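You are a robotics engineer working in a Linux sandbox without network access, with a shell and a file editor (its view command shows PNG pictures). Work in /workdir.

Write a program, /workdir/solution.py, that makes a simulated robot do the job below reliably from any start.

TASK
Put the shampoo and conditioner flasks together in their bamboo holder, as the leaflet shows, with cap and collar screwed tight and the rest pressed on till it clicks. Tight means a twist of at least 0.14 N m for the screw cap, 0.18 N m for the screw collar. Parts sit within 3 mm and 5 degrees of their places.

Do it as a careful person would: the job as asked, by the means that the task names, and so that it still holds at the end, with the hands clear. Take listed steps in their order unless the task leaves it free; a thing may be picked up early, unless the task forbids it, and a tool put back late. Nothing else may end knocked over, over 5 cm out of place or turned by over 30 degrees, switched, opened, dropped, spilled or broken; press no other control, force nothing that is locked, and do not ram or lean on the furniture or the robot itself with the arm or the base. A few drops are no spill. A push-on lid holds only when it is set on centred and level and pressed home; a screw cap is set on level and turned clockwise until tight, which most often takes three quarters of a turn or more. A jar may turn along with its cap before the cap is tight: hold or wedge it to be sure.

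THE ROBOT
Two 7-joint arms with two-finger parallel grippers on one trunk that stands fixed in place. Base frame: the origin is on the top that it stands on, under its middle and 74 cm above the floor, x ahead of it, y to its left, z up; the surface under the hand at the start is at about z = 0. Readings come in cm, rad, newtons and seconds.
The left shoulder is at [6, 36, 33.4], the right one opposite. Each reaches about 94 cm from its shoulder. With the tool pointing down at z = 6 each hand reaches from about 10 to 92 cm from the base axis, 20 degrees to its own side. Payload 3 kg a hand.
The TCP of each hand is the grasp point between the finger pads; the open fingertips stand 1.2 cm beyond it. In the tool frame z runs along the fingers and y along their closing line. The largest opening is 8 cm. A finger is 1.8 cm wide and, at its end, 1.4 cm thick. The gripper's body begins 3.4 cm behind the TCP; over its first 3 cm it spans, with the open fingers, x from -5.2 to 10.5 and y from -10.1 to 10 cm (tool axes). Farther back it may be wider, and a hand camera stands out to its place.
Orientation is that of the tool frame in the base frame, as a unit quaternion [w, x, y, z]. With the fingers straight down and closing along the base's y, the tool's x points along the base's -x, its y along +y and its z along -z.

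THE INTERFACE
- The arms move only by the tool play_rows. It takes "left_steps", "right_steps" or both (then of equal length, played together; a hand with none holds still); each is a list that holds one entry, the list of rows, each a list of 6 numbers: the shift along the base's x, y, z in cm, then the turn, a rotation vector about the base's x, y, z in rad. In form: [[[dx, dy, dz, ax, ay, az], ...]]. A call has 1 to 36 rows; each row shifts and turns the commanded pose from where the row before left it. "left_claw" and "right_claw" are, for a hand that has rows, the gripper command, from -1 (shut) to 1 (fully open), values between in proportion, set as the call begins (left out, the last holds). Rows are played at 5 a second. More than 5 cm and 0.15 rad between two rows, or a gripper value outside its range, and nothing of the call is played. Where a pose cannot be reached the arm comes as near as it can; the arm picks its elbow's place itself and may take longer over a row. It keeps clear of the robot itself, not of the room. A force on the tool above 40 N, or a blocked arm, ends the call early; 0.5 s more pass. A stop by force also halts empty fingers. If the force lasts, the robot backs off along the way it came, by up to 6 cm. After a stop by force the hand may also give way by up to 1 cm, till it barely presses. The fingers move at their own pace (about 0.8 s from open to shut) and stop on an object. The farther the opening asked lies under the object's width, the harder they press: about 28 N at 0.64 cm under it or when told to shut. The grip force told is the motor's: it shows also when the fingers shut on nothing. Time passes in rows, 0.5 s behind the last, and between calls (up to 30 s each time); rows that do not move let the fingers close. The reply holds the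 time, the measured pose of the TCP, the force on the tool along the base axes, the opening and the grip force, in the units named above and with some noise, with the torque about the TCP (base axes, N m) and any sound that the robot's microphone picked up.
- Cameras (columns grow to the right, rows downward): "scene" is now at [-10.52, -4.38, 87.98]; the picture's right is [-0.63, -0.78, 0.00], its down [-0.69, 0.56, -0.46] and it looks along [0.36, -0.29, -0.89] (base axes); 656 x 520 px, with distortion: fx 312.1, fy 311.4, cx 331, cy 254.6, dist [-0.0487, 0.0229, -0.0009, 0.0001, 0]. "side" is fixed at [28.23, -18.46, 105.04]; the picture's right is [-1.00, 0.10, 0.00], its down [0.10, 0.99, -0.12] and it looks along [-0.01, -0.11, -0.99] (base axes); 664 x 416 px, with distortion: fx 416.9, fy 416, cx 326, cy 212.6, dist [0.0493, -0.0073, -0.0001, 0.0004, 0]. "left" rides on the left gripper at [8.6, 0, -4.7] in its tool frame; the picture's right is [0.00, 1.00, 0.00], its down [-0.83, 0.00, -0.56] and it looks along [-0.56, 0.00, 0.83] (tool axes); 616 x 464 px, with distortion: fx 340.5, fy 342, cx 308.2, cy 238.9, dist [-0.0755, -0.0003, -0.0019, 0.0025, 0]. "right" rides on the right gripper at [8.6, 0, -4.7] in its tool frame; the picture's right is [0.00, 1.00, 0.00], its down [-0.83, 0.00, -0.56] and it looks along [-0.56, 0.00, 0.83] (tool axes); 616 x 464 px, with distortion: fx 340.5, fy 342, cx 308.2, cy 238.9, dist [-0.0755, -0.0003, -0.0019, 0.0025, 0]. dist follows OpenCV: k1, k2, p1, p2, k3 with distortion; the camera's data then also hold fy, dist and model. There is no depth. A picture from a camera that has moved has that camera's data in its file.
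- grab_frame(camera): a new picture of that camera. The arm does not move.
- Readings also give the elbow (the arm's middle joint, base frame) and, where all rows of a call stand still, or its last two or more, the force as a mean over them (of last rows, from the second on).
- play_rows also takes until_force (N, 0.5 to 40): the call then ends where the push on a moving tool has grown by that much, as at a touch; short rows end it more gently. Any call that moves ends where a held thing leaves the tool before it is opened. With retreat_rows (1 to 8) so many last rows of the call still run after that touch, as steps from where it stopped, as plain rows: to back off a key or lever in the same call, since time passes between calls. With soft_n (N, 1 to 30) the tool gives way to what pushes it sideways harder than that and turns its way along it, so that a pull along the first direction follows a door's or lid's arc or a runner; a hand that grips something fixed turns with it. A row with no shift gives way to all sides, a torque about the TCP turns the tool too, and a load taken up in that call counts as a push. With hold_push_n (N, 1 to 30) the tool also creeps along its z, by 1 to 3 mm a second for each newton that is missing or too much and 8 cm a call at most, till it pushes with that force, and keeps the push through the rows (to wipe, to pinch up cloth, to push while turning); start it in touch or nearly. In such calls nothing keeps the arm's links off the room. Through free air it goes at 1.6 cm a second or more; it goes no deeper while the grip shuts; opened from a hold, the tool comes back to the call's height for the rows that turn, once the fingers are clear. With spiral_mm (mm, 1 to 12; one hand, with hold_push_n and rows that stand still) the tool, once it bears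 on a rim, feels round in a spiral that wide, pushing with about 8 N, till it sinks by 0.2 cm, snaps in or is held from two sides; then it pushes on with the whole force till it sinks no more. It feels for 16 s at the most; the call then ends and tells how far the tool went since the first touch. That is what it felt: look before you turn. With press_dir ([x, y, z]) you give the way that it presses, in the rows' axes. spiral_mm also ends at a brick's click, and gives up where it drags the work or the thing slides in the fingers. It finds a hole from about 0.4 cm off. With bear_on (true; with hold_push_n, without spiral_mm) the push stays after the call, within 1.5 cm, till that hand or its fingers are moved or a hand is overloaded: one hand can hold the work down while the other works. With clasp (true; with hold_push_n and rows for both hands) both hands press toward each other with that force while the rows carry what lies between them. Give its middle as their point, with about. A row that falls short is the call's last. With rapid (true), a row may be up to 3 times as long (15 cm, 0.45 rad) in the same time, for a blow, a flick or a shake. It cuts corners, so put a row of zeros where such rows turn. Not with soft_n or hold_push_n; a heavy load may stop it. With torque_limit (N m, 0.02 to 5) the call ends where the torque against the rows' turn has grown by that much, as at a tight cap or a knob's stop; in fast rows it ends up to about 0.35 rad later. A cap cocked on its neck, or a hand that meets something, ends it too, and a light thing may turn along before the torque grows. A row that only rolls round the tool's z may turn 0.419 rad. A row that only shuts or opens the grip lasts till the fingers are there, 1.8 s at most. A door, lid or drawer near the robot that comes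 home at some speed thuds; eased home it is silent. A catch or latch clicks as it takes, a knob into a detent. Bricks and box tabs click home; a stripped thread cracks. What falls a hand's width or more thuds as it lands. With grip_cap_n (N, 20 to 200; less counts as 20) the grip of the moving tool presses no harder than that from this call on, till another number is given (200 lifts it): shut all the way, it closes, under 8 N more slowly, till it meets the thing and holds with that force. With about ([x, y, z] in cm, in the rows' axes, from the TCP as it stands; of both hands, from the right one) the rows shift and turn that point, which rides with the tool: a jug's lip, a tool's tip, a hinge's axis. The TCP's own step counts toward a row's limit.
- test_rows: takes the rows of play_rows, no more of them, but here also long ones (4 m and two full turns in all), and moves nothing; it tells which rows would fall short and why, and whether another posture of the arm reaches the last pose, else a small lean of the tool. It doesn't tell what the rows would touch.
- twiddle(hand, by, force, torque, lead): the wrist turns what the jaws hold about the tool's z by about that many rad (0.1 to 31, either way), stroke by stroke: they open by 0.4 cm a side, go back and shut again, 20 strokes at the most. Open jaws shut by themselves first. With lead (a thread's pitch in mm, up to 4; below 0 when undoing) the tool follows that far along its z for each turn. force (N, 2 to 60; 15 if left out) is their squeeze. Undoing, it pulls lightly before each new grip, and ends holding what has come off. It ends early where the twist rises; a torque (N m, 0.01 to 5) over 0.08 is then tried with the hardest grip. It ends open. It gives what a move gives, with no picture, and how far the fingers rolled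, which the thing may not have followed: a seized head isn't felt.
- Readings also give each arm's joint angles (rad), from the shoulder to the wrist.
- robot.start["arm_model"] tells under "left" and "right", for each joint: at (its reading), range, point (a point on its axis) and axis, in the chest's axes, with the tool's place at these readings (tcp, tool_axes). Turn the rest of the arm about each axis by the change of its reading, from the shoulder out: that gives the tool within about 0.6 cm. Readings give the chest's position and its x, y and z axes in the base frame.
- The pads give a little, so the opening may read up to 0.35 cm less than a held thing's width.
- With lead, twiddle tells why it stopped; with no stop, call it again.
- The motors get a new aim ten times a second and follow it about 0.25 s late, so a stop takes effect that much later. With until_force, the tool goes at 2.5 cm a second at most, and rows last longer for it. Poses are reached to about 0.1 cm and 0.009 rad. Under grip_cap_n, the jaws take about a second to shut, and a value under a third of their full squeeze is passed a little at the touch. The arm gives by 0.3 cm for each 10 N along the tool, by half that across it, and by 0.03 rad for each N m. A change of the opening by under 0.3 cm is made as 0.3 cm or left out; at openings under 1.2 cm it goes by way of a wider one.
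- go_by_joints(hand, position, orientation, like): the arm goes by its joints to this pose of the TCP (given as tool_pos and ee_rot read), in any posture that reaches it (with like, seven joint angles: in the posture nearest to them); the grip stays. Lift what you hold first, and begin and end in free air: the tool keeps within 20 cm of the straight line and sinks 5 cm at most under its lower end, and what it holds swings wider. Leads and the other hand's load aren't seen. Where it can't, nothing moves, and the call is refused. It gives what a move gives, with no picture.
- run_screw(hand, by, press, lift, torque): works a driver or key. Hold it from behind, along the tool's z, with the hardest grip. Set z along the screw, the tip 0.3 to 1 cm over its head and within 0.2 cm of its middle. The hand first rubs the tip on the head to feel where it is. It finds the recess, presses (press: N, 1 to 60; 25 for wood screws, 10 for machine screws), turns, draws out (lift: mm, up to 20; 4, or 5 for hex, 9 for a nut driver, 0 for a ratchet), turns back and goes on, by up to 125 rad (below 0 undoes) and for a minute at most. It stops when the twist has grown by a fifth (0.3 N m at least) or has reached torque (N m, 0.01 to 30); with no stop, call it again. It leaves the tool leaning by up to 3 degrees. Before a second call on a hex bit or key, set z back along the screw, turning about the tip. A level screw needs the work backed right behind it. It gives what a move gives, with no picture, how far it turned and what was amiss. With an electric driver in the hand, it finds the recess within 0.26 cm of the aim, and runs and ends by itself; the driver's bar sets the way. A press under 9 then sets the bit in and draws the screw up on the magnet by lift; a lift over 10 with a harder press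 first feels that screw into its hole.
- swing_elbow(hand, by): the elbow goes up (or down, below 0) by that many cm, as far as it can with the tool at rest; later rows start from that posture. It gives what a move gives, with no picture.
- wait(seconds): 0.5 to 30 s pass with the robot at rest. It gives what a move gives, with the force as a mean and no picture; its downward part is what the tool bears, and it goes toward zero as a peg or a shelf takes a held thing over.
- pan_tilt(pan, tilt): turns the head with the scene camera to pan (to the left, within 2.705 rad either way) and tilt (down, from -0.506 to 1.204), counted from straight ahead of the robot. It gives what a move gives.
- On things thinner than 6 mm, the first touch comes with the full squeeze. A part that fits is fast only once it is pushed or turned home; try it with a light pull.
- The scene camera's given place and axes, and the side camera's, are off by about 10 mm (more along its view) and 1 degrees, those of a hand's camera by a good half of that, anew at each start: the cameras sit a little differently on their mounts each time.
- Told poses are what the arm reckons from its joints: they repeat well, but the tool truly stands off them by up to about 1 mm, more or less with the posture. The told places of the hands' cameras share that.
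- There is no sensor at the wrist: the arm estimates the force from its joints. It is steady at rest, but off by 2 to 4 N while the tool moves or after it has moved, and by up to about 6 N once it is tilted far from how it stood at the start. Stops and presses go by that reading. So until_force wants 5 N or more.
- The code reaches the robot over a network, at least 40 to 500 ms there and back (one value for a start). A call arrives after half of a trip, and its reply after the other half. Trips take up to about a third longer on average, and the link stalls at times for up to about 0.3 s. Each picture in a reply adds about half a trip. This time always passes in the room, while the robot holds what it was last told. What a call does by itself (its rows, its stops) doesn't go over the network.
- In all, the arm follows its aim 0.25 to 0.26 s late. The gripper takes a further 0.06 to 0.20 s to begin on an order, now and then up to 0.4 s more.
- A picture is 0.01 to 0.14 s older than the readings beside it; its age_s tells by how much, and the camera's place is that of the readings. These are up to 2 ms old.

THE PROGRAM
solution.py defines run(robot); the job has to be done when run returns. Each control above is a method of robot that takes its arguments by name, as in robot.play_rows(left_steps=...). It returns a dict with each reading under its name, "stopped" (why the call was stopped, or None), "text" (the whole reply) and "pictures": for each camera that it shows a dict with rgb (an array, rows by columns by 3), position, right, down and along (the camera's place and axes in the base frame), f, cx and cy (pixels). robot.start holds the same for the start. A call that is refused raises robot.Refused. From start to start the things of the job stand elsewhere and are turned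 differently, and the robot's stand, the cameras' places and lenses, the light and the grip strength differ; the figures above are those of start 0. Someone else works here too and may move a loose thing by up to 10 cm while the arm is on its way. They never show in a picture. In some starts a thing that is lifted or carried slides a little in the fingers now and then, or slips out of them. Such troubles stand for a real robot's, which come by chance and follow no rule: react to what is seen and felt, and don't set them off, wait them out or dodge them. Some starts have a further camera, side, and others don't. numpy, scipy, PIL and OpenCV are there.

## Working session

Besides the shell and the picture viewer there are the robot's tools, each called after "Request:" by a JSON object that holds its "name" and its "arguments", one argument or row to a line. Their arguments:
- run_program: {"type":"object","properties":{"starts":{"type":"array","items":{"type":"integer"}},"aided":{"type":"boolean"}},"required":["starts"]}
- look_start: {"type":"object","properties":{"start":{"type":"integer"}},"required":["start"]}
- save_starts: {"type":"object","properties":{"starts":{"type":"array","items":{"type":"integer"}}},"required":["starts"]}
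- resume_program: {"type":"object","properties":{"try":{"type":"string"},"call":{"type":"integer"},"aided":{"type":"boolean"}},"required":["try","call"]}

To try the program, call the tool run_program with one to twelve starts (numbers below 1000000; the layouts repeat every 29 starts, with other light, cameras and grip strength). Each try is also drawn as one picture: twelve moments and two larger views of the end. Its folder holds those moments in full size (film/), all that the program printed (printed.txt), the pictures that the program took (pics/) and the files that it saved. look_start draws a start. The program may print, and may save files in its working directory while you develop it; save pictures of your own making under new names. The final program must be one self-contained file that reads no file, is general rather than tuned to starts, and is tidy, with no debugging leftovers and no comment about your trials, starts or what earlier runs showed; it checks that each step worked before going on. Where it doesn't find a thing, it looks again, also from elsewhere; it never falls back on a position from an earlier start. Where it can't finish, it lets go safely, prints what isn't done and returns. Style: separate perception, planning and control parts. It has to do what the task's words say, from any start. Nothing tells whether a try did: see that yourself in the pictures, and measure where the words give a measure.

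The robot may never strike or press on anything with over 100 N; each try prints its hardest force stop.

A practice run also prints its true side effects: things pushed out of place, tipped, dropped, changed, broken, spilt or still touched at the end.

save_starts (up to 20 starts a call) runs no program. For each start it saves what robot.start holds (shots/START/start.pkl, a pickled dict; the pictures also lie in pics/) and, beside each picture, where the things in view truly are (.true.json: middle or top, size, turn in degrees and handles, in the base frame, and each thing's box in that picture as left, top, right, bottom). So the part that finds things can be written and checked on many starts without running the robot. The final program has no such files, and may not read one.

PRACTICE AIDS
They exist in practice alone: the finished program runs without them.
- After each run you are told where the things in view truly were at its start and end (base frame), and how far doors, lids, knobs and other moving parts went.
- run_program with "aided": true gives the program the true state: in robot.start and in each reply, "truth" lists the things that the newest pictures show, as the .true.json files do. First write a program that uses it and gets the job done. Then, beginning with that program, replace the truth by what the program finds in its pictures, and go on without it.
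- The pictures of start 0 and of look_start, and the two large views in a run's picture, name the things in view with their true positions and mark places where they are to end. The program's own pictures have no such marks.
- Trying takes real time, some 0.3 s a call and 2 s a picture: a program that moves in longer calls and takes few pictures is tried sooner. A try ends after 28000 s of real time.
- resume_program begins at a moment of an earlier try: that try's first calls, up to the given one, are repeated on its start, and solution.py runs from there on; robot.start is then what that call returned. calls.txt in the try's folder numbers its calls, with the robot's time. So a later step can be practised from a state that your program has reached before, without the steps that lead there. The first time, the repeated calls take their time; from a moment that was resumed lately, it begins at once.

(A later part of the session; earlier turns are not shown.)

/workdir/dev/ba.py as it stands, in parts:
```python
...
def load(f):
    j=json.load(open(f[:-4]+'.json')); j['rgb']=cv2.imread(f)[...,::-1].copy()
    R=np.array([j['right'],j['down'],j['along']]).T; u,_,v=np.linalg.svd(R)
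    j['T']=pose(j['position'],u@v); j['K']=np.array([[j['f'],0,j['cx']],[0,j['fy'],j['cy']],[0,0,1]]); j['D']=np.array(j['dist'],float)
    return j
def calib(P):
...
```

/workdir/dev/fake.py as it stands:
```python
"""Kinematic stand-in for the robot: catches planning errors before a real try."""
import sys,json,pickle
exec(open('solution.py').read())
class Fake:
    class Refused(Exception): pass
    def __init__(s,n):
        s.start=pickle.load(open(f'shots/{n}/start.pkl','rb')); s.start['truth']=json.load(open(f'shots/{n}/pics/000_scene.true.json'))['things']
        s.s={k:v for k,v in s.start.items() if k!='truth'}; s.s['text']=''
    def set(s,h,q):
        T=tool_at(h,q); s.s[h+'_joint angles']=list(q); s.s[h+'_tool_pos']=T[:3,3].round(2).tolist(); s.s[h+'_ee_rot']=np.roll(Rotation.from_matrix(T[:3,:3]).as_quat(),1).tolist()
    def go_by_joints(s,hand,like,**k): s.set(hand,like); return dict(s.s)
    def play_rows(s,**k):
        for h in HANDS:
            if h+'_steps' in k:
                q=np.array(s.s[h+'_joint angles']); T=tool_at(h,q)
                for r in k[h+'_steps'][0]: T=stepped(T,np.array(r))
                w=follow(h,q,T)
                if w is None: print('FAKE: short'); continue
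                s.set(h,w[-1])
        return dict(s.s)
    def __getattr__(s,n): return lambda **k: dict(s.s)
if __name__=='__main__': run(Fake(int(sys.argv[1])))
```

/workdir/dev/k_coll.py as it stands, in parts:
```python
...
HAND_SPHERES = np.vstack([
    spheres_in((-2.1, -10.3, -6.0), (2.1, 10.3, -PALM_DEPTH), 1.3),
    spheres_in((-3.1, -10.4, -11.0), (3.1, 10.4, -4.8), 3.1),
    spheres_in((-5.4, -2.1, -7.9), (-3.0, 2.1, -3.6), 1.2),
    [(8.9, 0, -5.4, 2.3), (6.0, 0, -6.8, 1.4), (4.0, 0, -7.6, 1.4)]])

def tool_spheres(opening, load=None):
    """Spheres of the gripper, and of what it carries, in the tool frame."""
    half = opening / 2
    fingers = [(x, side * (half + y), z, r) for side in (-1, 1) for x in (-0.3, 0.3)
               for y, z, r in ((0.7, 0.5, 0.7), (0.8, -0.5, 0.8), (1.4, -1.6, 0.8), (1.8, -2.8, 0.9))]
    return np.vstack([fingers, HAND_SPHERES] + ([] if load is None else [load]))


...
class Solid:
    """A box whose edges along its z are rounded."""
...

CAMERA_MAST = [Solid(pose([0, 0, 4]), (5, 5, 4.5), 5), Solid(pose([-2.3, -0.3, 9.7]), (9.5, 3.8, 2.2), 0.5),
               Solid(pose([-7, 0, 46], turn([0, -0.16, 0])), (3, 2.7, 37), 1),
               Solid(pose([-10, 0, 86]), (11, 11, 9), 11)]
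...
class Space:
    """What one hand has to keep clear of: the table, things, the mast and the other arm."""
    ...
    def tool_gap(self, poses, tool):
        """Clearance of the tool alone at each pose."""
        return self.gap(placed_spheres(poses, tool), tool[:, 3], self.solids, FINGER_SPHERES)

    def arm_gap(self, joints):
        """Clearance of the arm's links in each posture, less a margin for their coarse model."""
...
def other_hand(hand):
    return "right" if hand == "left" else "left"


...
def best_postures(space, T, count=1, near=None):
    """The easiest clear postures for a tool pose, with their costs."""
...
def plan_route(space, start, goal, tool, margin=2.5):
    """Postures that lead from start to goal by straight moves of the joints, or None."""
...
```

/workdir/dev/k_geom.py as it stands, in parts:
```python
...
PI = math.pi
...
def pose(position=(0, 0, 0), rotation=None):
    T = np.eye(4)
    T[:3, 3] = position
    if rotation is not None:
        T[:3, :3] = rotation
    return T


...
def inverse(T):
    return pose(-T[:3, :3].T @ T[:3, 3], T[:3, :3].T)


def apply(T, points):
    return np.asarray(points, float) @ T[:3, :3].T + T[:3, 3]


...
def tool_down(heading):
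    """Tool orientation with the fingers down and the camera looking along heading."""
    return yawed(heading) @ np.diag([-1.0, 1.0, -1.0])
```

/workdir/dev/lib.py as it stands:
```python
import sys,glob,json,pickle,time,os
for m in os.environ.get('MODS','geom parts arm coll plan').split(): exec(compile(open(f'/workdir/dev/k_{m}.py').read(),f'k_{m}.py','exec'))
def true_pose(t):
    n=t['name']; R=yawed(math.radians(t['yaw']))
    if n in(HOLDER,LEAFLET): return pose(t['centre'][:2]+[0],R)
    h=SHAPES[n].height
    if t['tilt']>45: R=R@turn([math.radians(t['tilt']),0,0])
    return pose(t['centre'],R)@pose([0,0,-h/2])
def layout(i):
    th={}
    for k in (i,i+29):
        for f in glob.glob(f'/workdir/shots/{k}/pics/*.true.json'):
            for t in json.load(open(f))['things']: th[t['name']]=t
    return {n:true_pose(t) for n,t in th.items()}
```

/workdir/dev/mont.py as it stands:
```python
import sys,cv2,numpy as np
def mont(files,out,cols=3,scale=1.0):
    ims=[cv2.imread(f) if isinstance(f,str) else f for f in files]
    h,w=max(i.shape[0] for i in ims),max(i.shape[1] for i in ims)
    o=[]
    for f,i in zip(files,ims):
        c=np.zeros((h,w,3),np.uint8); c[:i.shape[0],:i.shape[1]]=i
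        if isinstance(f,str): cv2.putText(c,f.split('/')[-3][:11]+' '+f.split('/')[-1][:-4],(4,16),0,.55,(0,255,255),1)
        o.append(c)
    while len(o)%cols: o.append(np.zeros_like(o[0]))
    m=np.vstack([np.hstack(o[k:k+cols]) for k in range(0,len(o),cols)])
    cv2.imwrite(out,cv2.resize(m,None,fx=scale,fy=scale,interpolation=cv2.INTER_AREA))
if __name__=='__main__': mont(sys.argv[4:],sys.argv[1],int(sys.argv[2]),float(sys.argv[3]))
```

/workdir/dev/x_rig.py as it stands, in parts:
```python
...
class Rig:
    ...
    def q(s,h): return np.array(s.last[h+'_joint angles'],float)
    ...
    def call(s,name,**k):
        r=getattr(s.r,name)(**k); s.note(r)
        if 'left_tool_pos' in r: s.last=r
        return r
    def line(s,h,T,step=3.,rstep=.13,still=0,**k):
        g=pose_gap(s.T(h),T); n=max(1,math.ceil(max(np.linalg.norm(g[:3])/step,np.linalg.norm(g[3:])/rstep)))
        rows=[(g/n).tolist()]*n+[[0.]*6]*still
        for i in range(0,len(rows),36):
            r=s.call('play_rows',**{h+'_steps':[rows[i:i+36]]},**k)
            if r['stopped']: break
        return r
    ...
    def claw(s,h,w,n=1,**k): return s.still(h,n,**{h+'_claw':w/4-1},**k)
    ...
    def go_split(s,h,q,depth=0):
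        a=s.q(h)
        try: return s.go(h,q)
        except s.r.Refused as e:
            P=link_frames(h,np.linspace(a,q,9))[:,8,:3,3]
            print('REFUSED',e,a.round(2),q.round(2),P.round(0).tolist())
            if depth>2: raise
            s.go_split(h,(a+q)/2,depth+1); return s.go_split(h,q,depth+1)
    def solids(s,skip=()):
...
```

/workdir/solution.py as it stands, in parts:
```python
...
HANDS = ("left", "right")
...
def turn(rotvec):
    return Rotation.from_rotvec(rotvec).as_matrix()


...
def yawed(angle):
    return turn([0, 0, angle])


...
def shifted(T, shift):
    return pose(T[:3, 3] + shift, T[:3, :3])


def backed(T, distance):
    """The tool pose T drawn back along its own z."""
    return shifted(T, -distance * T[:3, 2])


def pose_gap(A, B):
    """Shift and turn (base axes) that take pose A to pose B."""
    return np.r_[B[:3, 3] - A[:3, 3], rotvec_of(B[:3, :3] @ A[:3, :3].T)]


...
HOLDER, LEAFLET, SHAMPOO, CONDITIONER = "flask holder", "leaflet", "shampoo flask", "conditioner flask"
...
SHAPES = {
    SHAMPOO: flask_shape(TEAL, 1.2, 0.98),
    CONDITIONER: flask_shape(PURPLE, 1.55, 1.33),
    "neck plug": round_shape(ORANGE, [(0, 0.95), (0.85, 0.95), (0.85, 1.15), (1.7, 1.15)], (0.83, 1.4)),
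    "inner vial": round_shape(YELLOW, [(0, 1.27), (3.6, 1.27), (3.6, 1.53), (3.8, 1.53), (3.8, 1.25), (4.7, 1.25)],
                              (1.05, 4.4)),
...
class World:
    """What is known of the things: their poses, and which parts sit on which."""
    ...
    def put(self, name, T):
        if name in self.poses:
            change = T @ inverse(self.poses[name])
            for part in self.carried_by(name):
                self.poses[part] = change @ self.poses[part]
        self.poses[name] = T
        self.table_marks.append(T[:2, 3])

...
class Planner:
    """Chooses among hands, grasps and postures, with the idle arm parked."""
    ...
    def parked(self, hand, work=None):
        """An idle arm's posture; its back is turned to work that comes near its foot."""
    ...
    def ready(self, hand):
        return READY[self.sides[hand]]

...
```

```bash
cd /workdir; cat > /tmp/ov.py <<'E'
import sys; sys.path.insert(0,'dev')
from ba import load,calib
exec(open('dev/lib.py').read())
from mont import mont
fs=sorted(glob.glob('runs/011_start8/pics/*_right.png'))[1:]; P=[load(f) for f in fs]
D=calib(P[4:]); np.save('/tmp/D8.npy',D)
def proj(p,X):
    C=apply(inverse(p['T']@D),X); return cv2.projectPoints(C,np.zeros(3),np.zeros(3),p['K'],p['D'])[0][:,0],C[:,2]
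TL=pose([42,24,42],tool_down(PI/2)); ims=[]
for k,p in enumerate(P):
    im=cv2.convertScaleAbs((255*(p['rgb'][...,::-1]/255.)**.6))
    if k<4:
        uv,d=proj(p,apply(TL,HAND_SPHERES[:,:3])); m=np.zeros(im.shape[:2],np.uint8)
        for a,z,r in zip(uv,d,HAND_SPHERES[:,3]): cv2.circle(m,tuple(int(x) for x in a),int(341*r/z),1,-1)
        cv2.drawContours(im,cv2.findContours(m,cv2.RETR_LIST,cv2.CHAIN_APPROX_NONE)[0],-1,(0,255,0),1)
    else:
        for so in CAMERA_MAST[:3]:
            h=so.half+[so.corner,so.corner,0]; C=np.array([[x,y,z] for x in(-1,1) for y in(-1,1) for z in(-1,1)])
            for a in C:
                for b in C:
                    if abs(a-b).sum()==2:
                        uv,d=proj(p,apply(so.T,np.linspace(a,b,40)*h)); uv=uv[(d>5)&(abs(uv-300)<400).all(1)]
                        if len(uv)>1: cv2.polylines(im,[uv.astype(np.int32)],0,(0,255,0),1)
    ims.append(im)
mont(ims[:9],'/tmp/m1.png',3,1)
E
python3 /tmp/ov.py
```

```text
396 177 0.19457782853051286 [ 0.03503498 -0.26919199 -0.51104878  0.00711507 -0.00721161 -0.01146171]
```

View /tmp/m1.png

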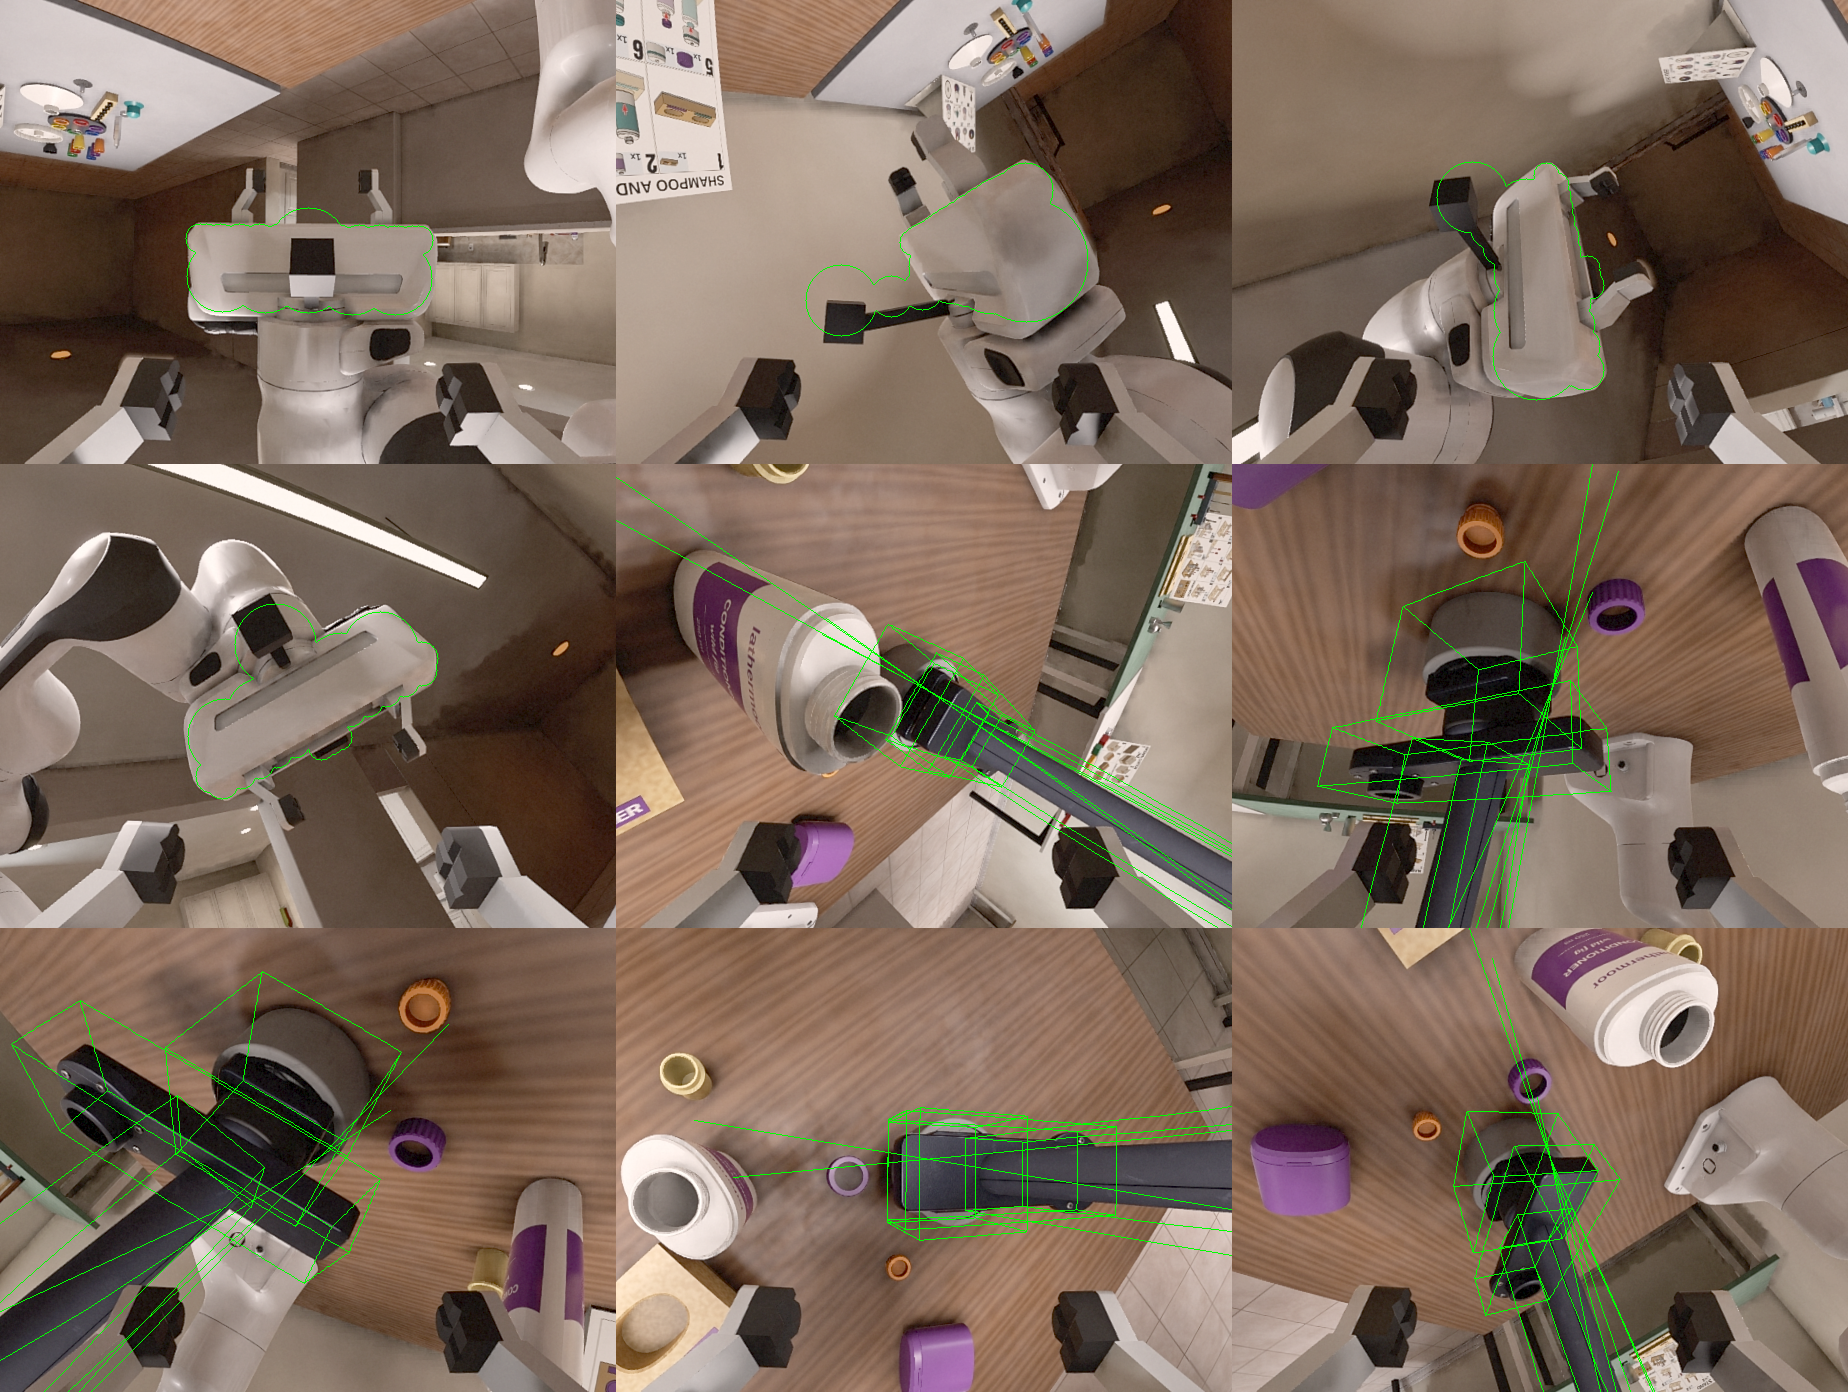

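```bash
cd /workdir; cat > dev/x_probe.py <<'E'

def run(robot):
    import json,time
    g=Rig(robot); w=World()
    for n,t in g.truth.items():
        R=yawed(math.radians(t['yaw']))
        w.put(n,pose(t['centre'][:2]+[0],R) if n in(HOLDER,LEAFLET) else pose(t['centre'],R@turn([math.radians(t['tilt']),0,0]))@pose([0,0,-SHAPES[n].height/2]))
    P=Planner(w); tool=tool_spheres(8); rng=np.random.default_rng(1); log=[]
    def travel(h,q):
        for x in plan_route(Space(h,P.solids(),g.q(other_hand(h))),g.q(h),q,tool): r=g.go_split(h,x)
    for h in HANDS: g.line(h,shifted(g.T(h),[0,0,10]))
    travel('right',P.ready('right')); travel('left',P.ready('left')); travel('left',P.parked('left')); g.claw('right',5)
    def batch(kind,n,make,home):
        sp=Space('right',[],g.q('left')); travel('right',best_postures(sp,home)[0][1]); k=0
        while k<n:
            T=pose(make(),yawed(rng.uniform(-PI,PI))@turn([0,rng.choice([0,0,-.35,-.35,.35,.6,.8,-.6]),0])@tool_down(0))
            if sp.tool_gap(T[None],tool_spheres(5))[0]<-.3: continue
            b=best_postures(sp,T)
            if not b or min(sp.arm_gap(b[0][1])[0],sp.tool_gap(T[None],tool_spheres(5))[0])>5: continue
            H=pose(home[:3,3],T[:3,:3]); rows=[pose_gap(g.T('right'),H),pose_gap(H,backed(T,9)),pose_gap(backed(T,9),T)]
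            t0=time.time(); r=g.call('test_rows',right_steps=[[x.tolist() for x in rows]]); k+=1
            log.append(dict(kind=kind,T=T.tolist(),q=b[0][1].tolist(),other=g.q('left').tolist(),text=r['text'],dt=time.time()-t0))
            json.dump(log,open('probe.json','w'))
    def polar(c,r0,r1,a0,a1):
        r,a=rng.uniform(r0,r1),math.radians(rng.uniform(a0,a1)); return [c[0]+r*math.cos(a),c[1]+r*math.sin(a),rng.choice([2.0,3.4])]
    batch('foot',170,lambda:polar((6,36),11,20,-110,20),pose([24,14,22],tool_down(1.2)))
    batch('mast',70,lambda:polar((0,0),8,14,-80,80),pose([26,4,22],tool_down(.9)))
    batch('own',60,lambda:polar((6,-36),18,33,-30,60),pose([42,-30,20],tool_down(0)))
E
python3 - <<'E'
s=open('/workdir/dev/k_coll.py').read()
s=s.replace("[(8.9, 0, -5.4, 2.3), (6.0, 0, -6.8, 1.4), (4.0, 0, -7.6, 1.4)]","[(9.2, 0, -5.6, 1.9), (6.6, 0, -7.2, 1.3), (4.4, 0, -8.6, 1.3)]").replace("(8.9, 0, -5.4, 2.3)","(9.2, 0, -5.6, 1.9)")
s=s.replace("Solid(pose([-2.3, -0.3, 9.7]), (9.5, 3.8, 2.2), 0.5)","Solid(pose([-2.6, 0, 9.7]), (9.2, 3.3, 1.9), 0.8)")
open('/workdir/dev/k_coll.py','w').write(s)
E
cat dev/k_{geom,parts,arm,coll,plan}.py dev/x_rig.py dev/x_probe.py > solution.py;  time python3 dev/fake.py 8 | cut -c1-100 | head -16; rm -f probe.json
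```

```text
real	0m4.338s
user	0m4.139s
sys	0m0.207s
```

Request:
{"name": "run_program", "arguments": {
  "starts": [8],
  "aided": true
}}

```text
start 8: the program ran to its end; ended at 101 s after 309 calls; force stops 0; side effects: none; picture: runs/012_start8/film.png
truly, at the start (base frame, cm): flask holder middle [28.4, 15.7, 2.1], turned -137.0 degrees; shampoo flask middle [23.6, 30.2, 7.6], turned 145.0 degrees; conditioner flask middle [19.7, 1.3, 7.6], turned -56.0 degrees; inner vial middle [22.3, -7.1, 2.4], turned 117.0 degrees; neck plug middle [4.6, 9.2, 0.9], turned -133.0 degrees; screw cap middle [55.9, 36.6, 1.2], turned -135.0 degrees; oval compartment middle [35.8, 33.9, 2.1], turned 82.0 degrees; short flask top middle [47.7, 29.0, 1.2], turned 83.0 degrees; nozzle insert middle [38.0, 12.0, 1.0], turned -120.0 degrees; screw collar middle [9.4, 0.4, 0.9], turned -160.0 degrees; tall flask top middle [1.1, 18.9, 2.1], turned 87.0 degrees; leaflet middle [55.0, -0.5, 13.3], turned -142.0 degrees
truly, at the end (base frame, cm): flask holder middle [28.4, 15.7, 2.1], turned -137.0 degrees; shampoo flask middle [23.6, 30.2, 7.6], turned 145.0 degrees; conditioner flask middle [19.7, 1.3, 7.6], turned -56.0 degrees; inner vial middle [22.3, -7.1, 2.4], turned 117.0 degrees; neck plug middle [4.6, 9.2, 0.9], turned -133.0 degrees; screw cap middle [55.9, 36.6, 1.2], turned -135.0 degrees; oval compartment middle [35.8, 33.9, 2.1], turned 82.0 degrees; short flask top middle [47.7, 29.0, 1.2], turned 83.0 degrees; nozzle insert middle [38.0, 12.0, 1.0], turned -120.0 degrees; screw collar middle [9.4, 0.4, 0.9], turned -160.0 degrees; tall flask top middle [1.1, 18.9, 2.1], turned 87.0 degrees; leaflet middle [54.9, -7.4, 13.3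], turned -120.0 degrees
```

```bash
cd /workdir; ls dev runs runs/012_start8; wc -l dev/k_*.py; head -c 1500 runs/012_start8/printed.txt; head -20 runs/012_start8/calls.txt
```

```text
dev:
ba.py
diag.py
draw.py
explore2.py
explore_base.py
fake.py
feas.py
feas.sh
k_arm.py
k_coll.py
k_geom.py
k_parts.py
k_plan.py
kin0.py
lib.py
mont.py
rect.py
x_geo.py
x_phys.py
x_phys2.py
x_phys3.py
x_probe.py
x_rig.py

runs:
003_start28
004_start0
005_start0
006_start17
007_start17
008_start17
009_start17
010_start17
011_start8
012_start8

runs/012_start8:
calls.txt
film
film.png
pics
printed.txt
probe.json
solution.py
  110 dev/k_arm.py
  203 dev/k_coll.py
   79 dev/k_geom.py
  144 dev/k_parts.py
  245 dev/k_plan.py
  781 total
1 1.5 s play_rows
2 3.1 s play_rows
3 6.2 s go_by_joints
4 7.8 s go_by_joints
5 11.6 s go_by_joints
6 12.9 s play_rows
7 15.0 s go_by_joints
8 15.3 s test_rows
9 15.6 s test_rows
10 15.8 s test_rows
11 16.1 s test_rows
12 16.4 s test_rows
13 16.6 s test_rows
14 16.9 s test_rows
15 17.2 s test_rows
16 17.4 s test_rows
17 17.7 s test_rows
18 17.9 s test_rows
19 18.2 s test_rows
20 18.5 s test_rows
```

```bash
cd /workdir; cat dev/k_geom.py dev/k_parts.py
```

```text
import math
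from collections import namedtuple

import cv2
import numpy as np
from scipy.optimize import least_squares
from scipy.spatial.transform import Rotation

PI = math.pi
UP = np.array([0.0, 0.0, 1.0])
HANDS = ("left", "right")


# --------------------------------------------------------------------------
# Geometry (cm, rad; a pose is a 4 x 4 matrix)
# --------------------------------------------------------------------------

def unit(v):
    v = np.asarray(v, float)
    return v / (np.linalg.norm(v, axis=-1, keepdims=True) + 1e-12)


def pose(position=(0, 0, 0), rotation=None):
    T = np.eye(4)
    T[:3, 3] = position
    if rotation is not None:
        T[:3, :3] = rotation
    return T


def turn(rotvec):
    return Rotation.from_rotvec(rotvec).as_matrix()


def rotvec_of(R):
    return Rotation.from_matrix(R).as_rotvec()


def yawed(angle):
    return turn([0, 0, angle])


def inverse(T):
    return pose(-T[:3, :3].T @ T[:3, 3], T[:3, :3].T)


def apply(T, points):
    return np.asarray(points, float) @ T[:3, :3].T + T[:3, 3]


def shifted(T, shift):
    return pose(T[:3, 3] + shift, T[:3, :3])


def backed(T, distance):
    """The tool pose T drawn back along its own z."""
    return shifted(T, -distance * T[:3, 2])


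def pose_gap(A, B):
    """Shift and turn (base axes) that take pose A to pose B."""
    return np.r_[B[:3, 3] - A[:3, 3], rotvec_of(B[:3, :3] @ A[:3, :3].T)]


def stepped(T, gap):
    return pose(T[:3, 3] + gap[:3], turn(gap[3:]) @ T[:3, :3])


def tilt_of(T):
    return math.acos(np.clip(T[2, 2], -1, 1))


def heading_of(T):
    return math.atan2(T[1, 0], T[0, 0])


def tool_down(heading):
    """Tool orientation with the fingers down and the camera looking along heading."""
    return yawed(heading) @ np.diag([-1.0, 1.0, -1.0])


# --------------------------------------------------------------------------
# The kit: shapes, and the leaflet's steps. A thing's origin is the middle of
# its foot, z runs up its axis and x along its longer side.
# --------------------------------------------------------------------------

WHITE, TEAL, PURPLE, ORANGE, YELLOW, BAMBOO, WOOD, OTHER = range(8)
OVAL_POWER = 2.5


class Shape:
    """A round or oval body: rings (z, half length, half width, colour above) up its outside, and its bores."""

    def __init__(self, rings, top_bore=None, foot_bore=None, label_gap=0.0):
        self.rings = np.array(rings, float)
        self.top_bore, self.foot_bore, self.label_gap = top_bore, foot_bore, label_gap
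        self.height = self.rings[-1, 0]
        self.length, self.width = 2 * self.rings[:, 1].max(), 2 * self.rings[:, 2].max()
        self.round = self.length == self.width


def round_shape(colour, rings, top_bore=None, foot_bore=None):
    bores = [bore and (bore[0], bore[0], bore[1]) for bore in (top_bore, foot_bore)]
    return Shape([(z, radius, radius, colour) for z, radius in rings], *bores)


def flask_shape(colour, neck, bore):
    return Shape([(0, 2.9, 1.65, WHITE), (0.25, 3.1, 1.85, WHITE), (3.4, 3.18, 1.91, colour), (9.0, 3.31, 2.03, WHITE),
                  (12.7, 3.4, 2.1, WHITE), (12.7, 3.2, 1.93, WHITE), (13.3, 3.2, 1.93, WHITE),
                  (13.7, neck, neck, WHITE), (15.1, neck, neck, WHITE)], (bore, bore, 3.0), label_gap=0.55)


def top_shape(colour, height):
    return Shape([(0, 3.4, 2.1, colour), (height - 0.4, 3.4, 2.1, colour), (height - 0.12, 3.28, 1.98, colour),
                  (height, 3.0, 1.7, colour)], foot_bore=(3.22, 1.93, height - 0.4))


HOLDER, LEAFLET, SHAMPOO, CONDITIONER = "flask holder", "leaflet", "shampoo flask", "conditioner flask"
HOLDER_SIZE = np.array([21.0, 9.0, 4.2])
LEAFLET_SIZE = (42.0, 29.7)
LEAFLET_SHEET = pose([0, -9.65, 0], turn([-0.47, 0, 0]))     # the sheet rises along z from its lower edge

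SHAPES = {
    SHAMPOO: flask_shape(TEAL, 1.2, 0.98),
    CONDITIONER: flask_shape(PURPLE, 1.55, 1.33),
    "neck plug": round_shape(ORANGE, [(0, 0.95), (0.85, 0.95), (0.85, 1.15), (1.7, 1.15)], (0.83, 1.4)),
    "inner vial": round_shape(YELLOW, [(0, 1.27), (3.6, 1.27), (3.6, 1.53), (3.8, 1.53), (3.8, 1.25), (4.7, 1.25)],
                              (1.05, 4.4)),
    "screw cap": round_shape(TEAL, [(0, 1.47), (2.3, 1.47)], None, (1.25, 2.1)),
    "nozzle insert": round_shape(WHITE, [(0, 1.0), (0.55, 1.0), (0.55, 1.27), (0.8, 1.27), (0.8, 0.63), (2.0, 0.63)]),
    "screw collar": round_shape(PURPLE, [(0, 1.83), (1.57, 1.83), (1.7, 1.72)], (1.3, 0.3), (1.6, 1.4)),
    "oval compartment": Shape([(0, 3.4, 2.1, WHITE), (3.1, 3.4, 2.1, TEAL), (3.8, 3.4, 2.1, WHITE),
                               (4.05, 3.4, 2.1, WHITE), (4.05, 3.2, 1.93, WHITE), (5.15, 3.2, 1.93, WHITE),
                               (5.15, 0.65, 0.65, WHITE), (5.4, 0.65, 0.65, WHITE)], foot_bore=(3.22, 1.93, 3.8)),
    "tall flask top": top_shape(PURPLE, 6.4),
    "short flask top": top_shape(TEAL, 2.4),
}

# base and seat: where the part ends; grip: height of the TCP on it; twist: torque to screw it with
Step = namedtuple("Step", "name base seat fixing grip twist", defaults=(None,))
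STEPS = [
    Step(SHAMPOO, HOLDER, (-5.2, 0.45, 1.3), "set", 12.2),
    Step(CONDITIONER, HOLDER, (5.2, 0.45, 1.3), "set", 12.2),
    Step("neck plug", SHAMPOO, (0, 0, 14.2), "press", 2.15),
    Step("inner vial", CONDITIONER, (0, 0, 11.5), "press", 5.15),
    Step("screw cap", SHAMPOO, (0, 0, 13.9), "screw", 2.0, 0.20),
    Step("nozzle insert", CONDITIONER, (0, 0, 15.6), "press", 2.1),
    Step("screw collar", CONDITIONER, (0, 0, 13.9), "screw", 1.6, 0.25),
    Step("oval compartment", SHAMPOO, (0, 0, 12.75), "press", 2.8),
    Step("tall flask top", CONDITIONER, (0, 0, 12.75), "press", 4.2),
    Step("short flask top", SHAMPOO, (0, 0, 16.8), "press", 1.7),
]


def rest_poses(shape):
    """The ways a part can lie on the table, each with the middle of its axis over the origin."""
    z, radius = shape.rings[:, 0], shape.rings[:, 2]
    leans = np.linspace(-0.7, 0.7, 141)
    sag = (np.outer(np.cos(leans), radius) - np.outer(np.sin(leans), z - shape.height / 2)).max(1)
    k = 70
    while 0 < k < 140 and min(sag[k - 1], sag[k + 1]) < sag[k] - 1e-9:
        k += 1 if sag[k + 1] < sag[k - 1] else -1
    middle = pose([0, 0, -shape.height / 2])
    return {"upright": np.eye(4),
            "lying": pose([0, 0, sag[k]], turn([PI / 2 - leans[k], 0, 0])) @ middle,
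            "inverted": pose([0, 0, shape.height / 2], turn([PI, 0, 0])) @ middle}


def rest_of(T):
    return "upright" if T[2, 2] > 0.8 else "inverted" if T[2, 2] < -0.8 else "lying"


def likenesses(shape):
    """The turns about its axis after which a part looks the same."""
    return [pose(rotation=yawed(a)) for a in (np.arange(24) * PI / 12 if shape.round else (0, PI))]


def nearest_likeness(shape, T, wanted):
    """Pose T of a part, turned about its axis to the likeness nearest to the wanted pose."""
    R = T[:3, :3].T @ wanted[:3, :3]
    angle = math.atan2(R[1, 0] - R[0, 1], R[0, 0] + R[1, 1])
    return T @ pose(rotation=yawed(angle if shape.round else PI * round(angle / PI)))


def middle_of(name, T):
    return apply(T, [0, 0, (SHAPES[name].height if name in SHAPES else HOLDER_SIZE[2]) / 2])


class World:
    """What is known of the things: their poses, and which parts sit on which."""

    def __init__(self):
        self.poses, self.bases, self.table_marks = {}, {}, []

    def carried_by(self, name):
        """The parts that move along with a thing."""
        on_it = [part for part, base in self.bases.items() if base == name]
        return on_it + [upper for part in on_it for upper in self.carried_by(part)]

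    def put(self, name, T):
        if name in self.poses:
            change = T @ inverse(self.poses[name])
            for part in self.carried_by(name):
                self.poses[part] = change @ self.poses[part]
        self.poses[name] = T
        self.table_marks.append(T[:2, 3])

    def forget(self, name):
        self.poses.pop(name, None)
        self.bases.pop(name, None)

    def seat(self, step):
        return self.poses[step.base] @ pose(step.seat)

    def stack(self, step):
        """The things that a step's part is put into or over."""
        return [HOLDER] if step.base == HOLDER else [step.base] + self.carried_by(step.base)

    def free_height(self, step):
        """How far above its seat a part is clear of them."""
        tops = [2 * middle_of(name, self.poses[name])[2] - self.poses[name][2, 3]
                for name in self.stack(step) if name != step.name]
        return max(tops) - self.seat(step)[2, 3]
```

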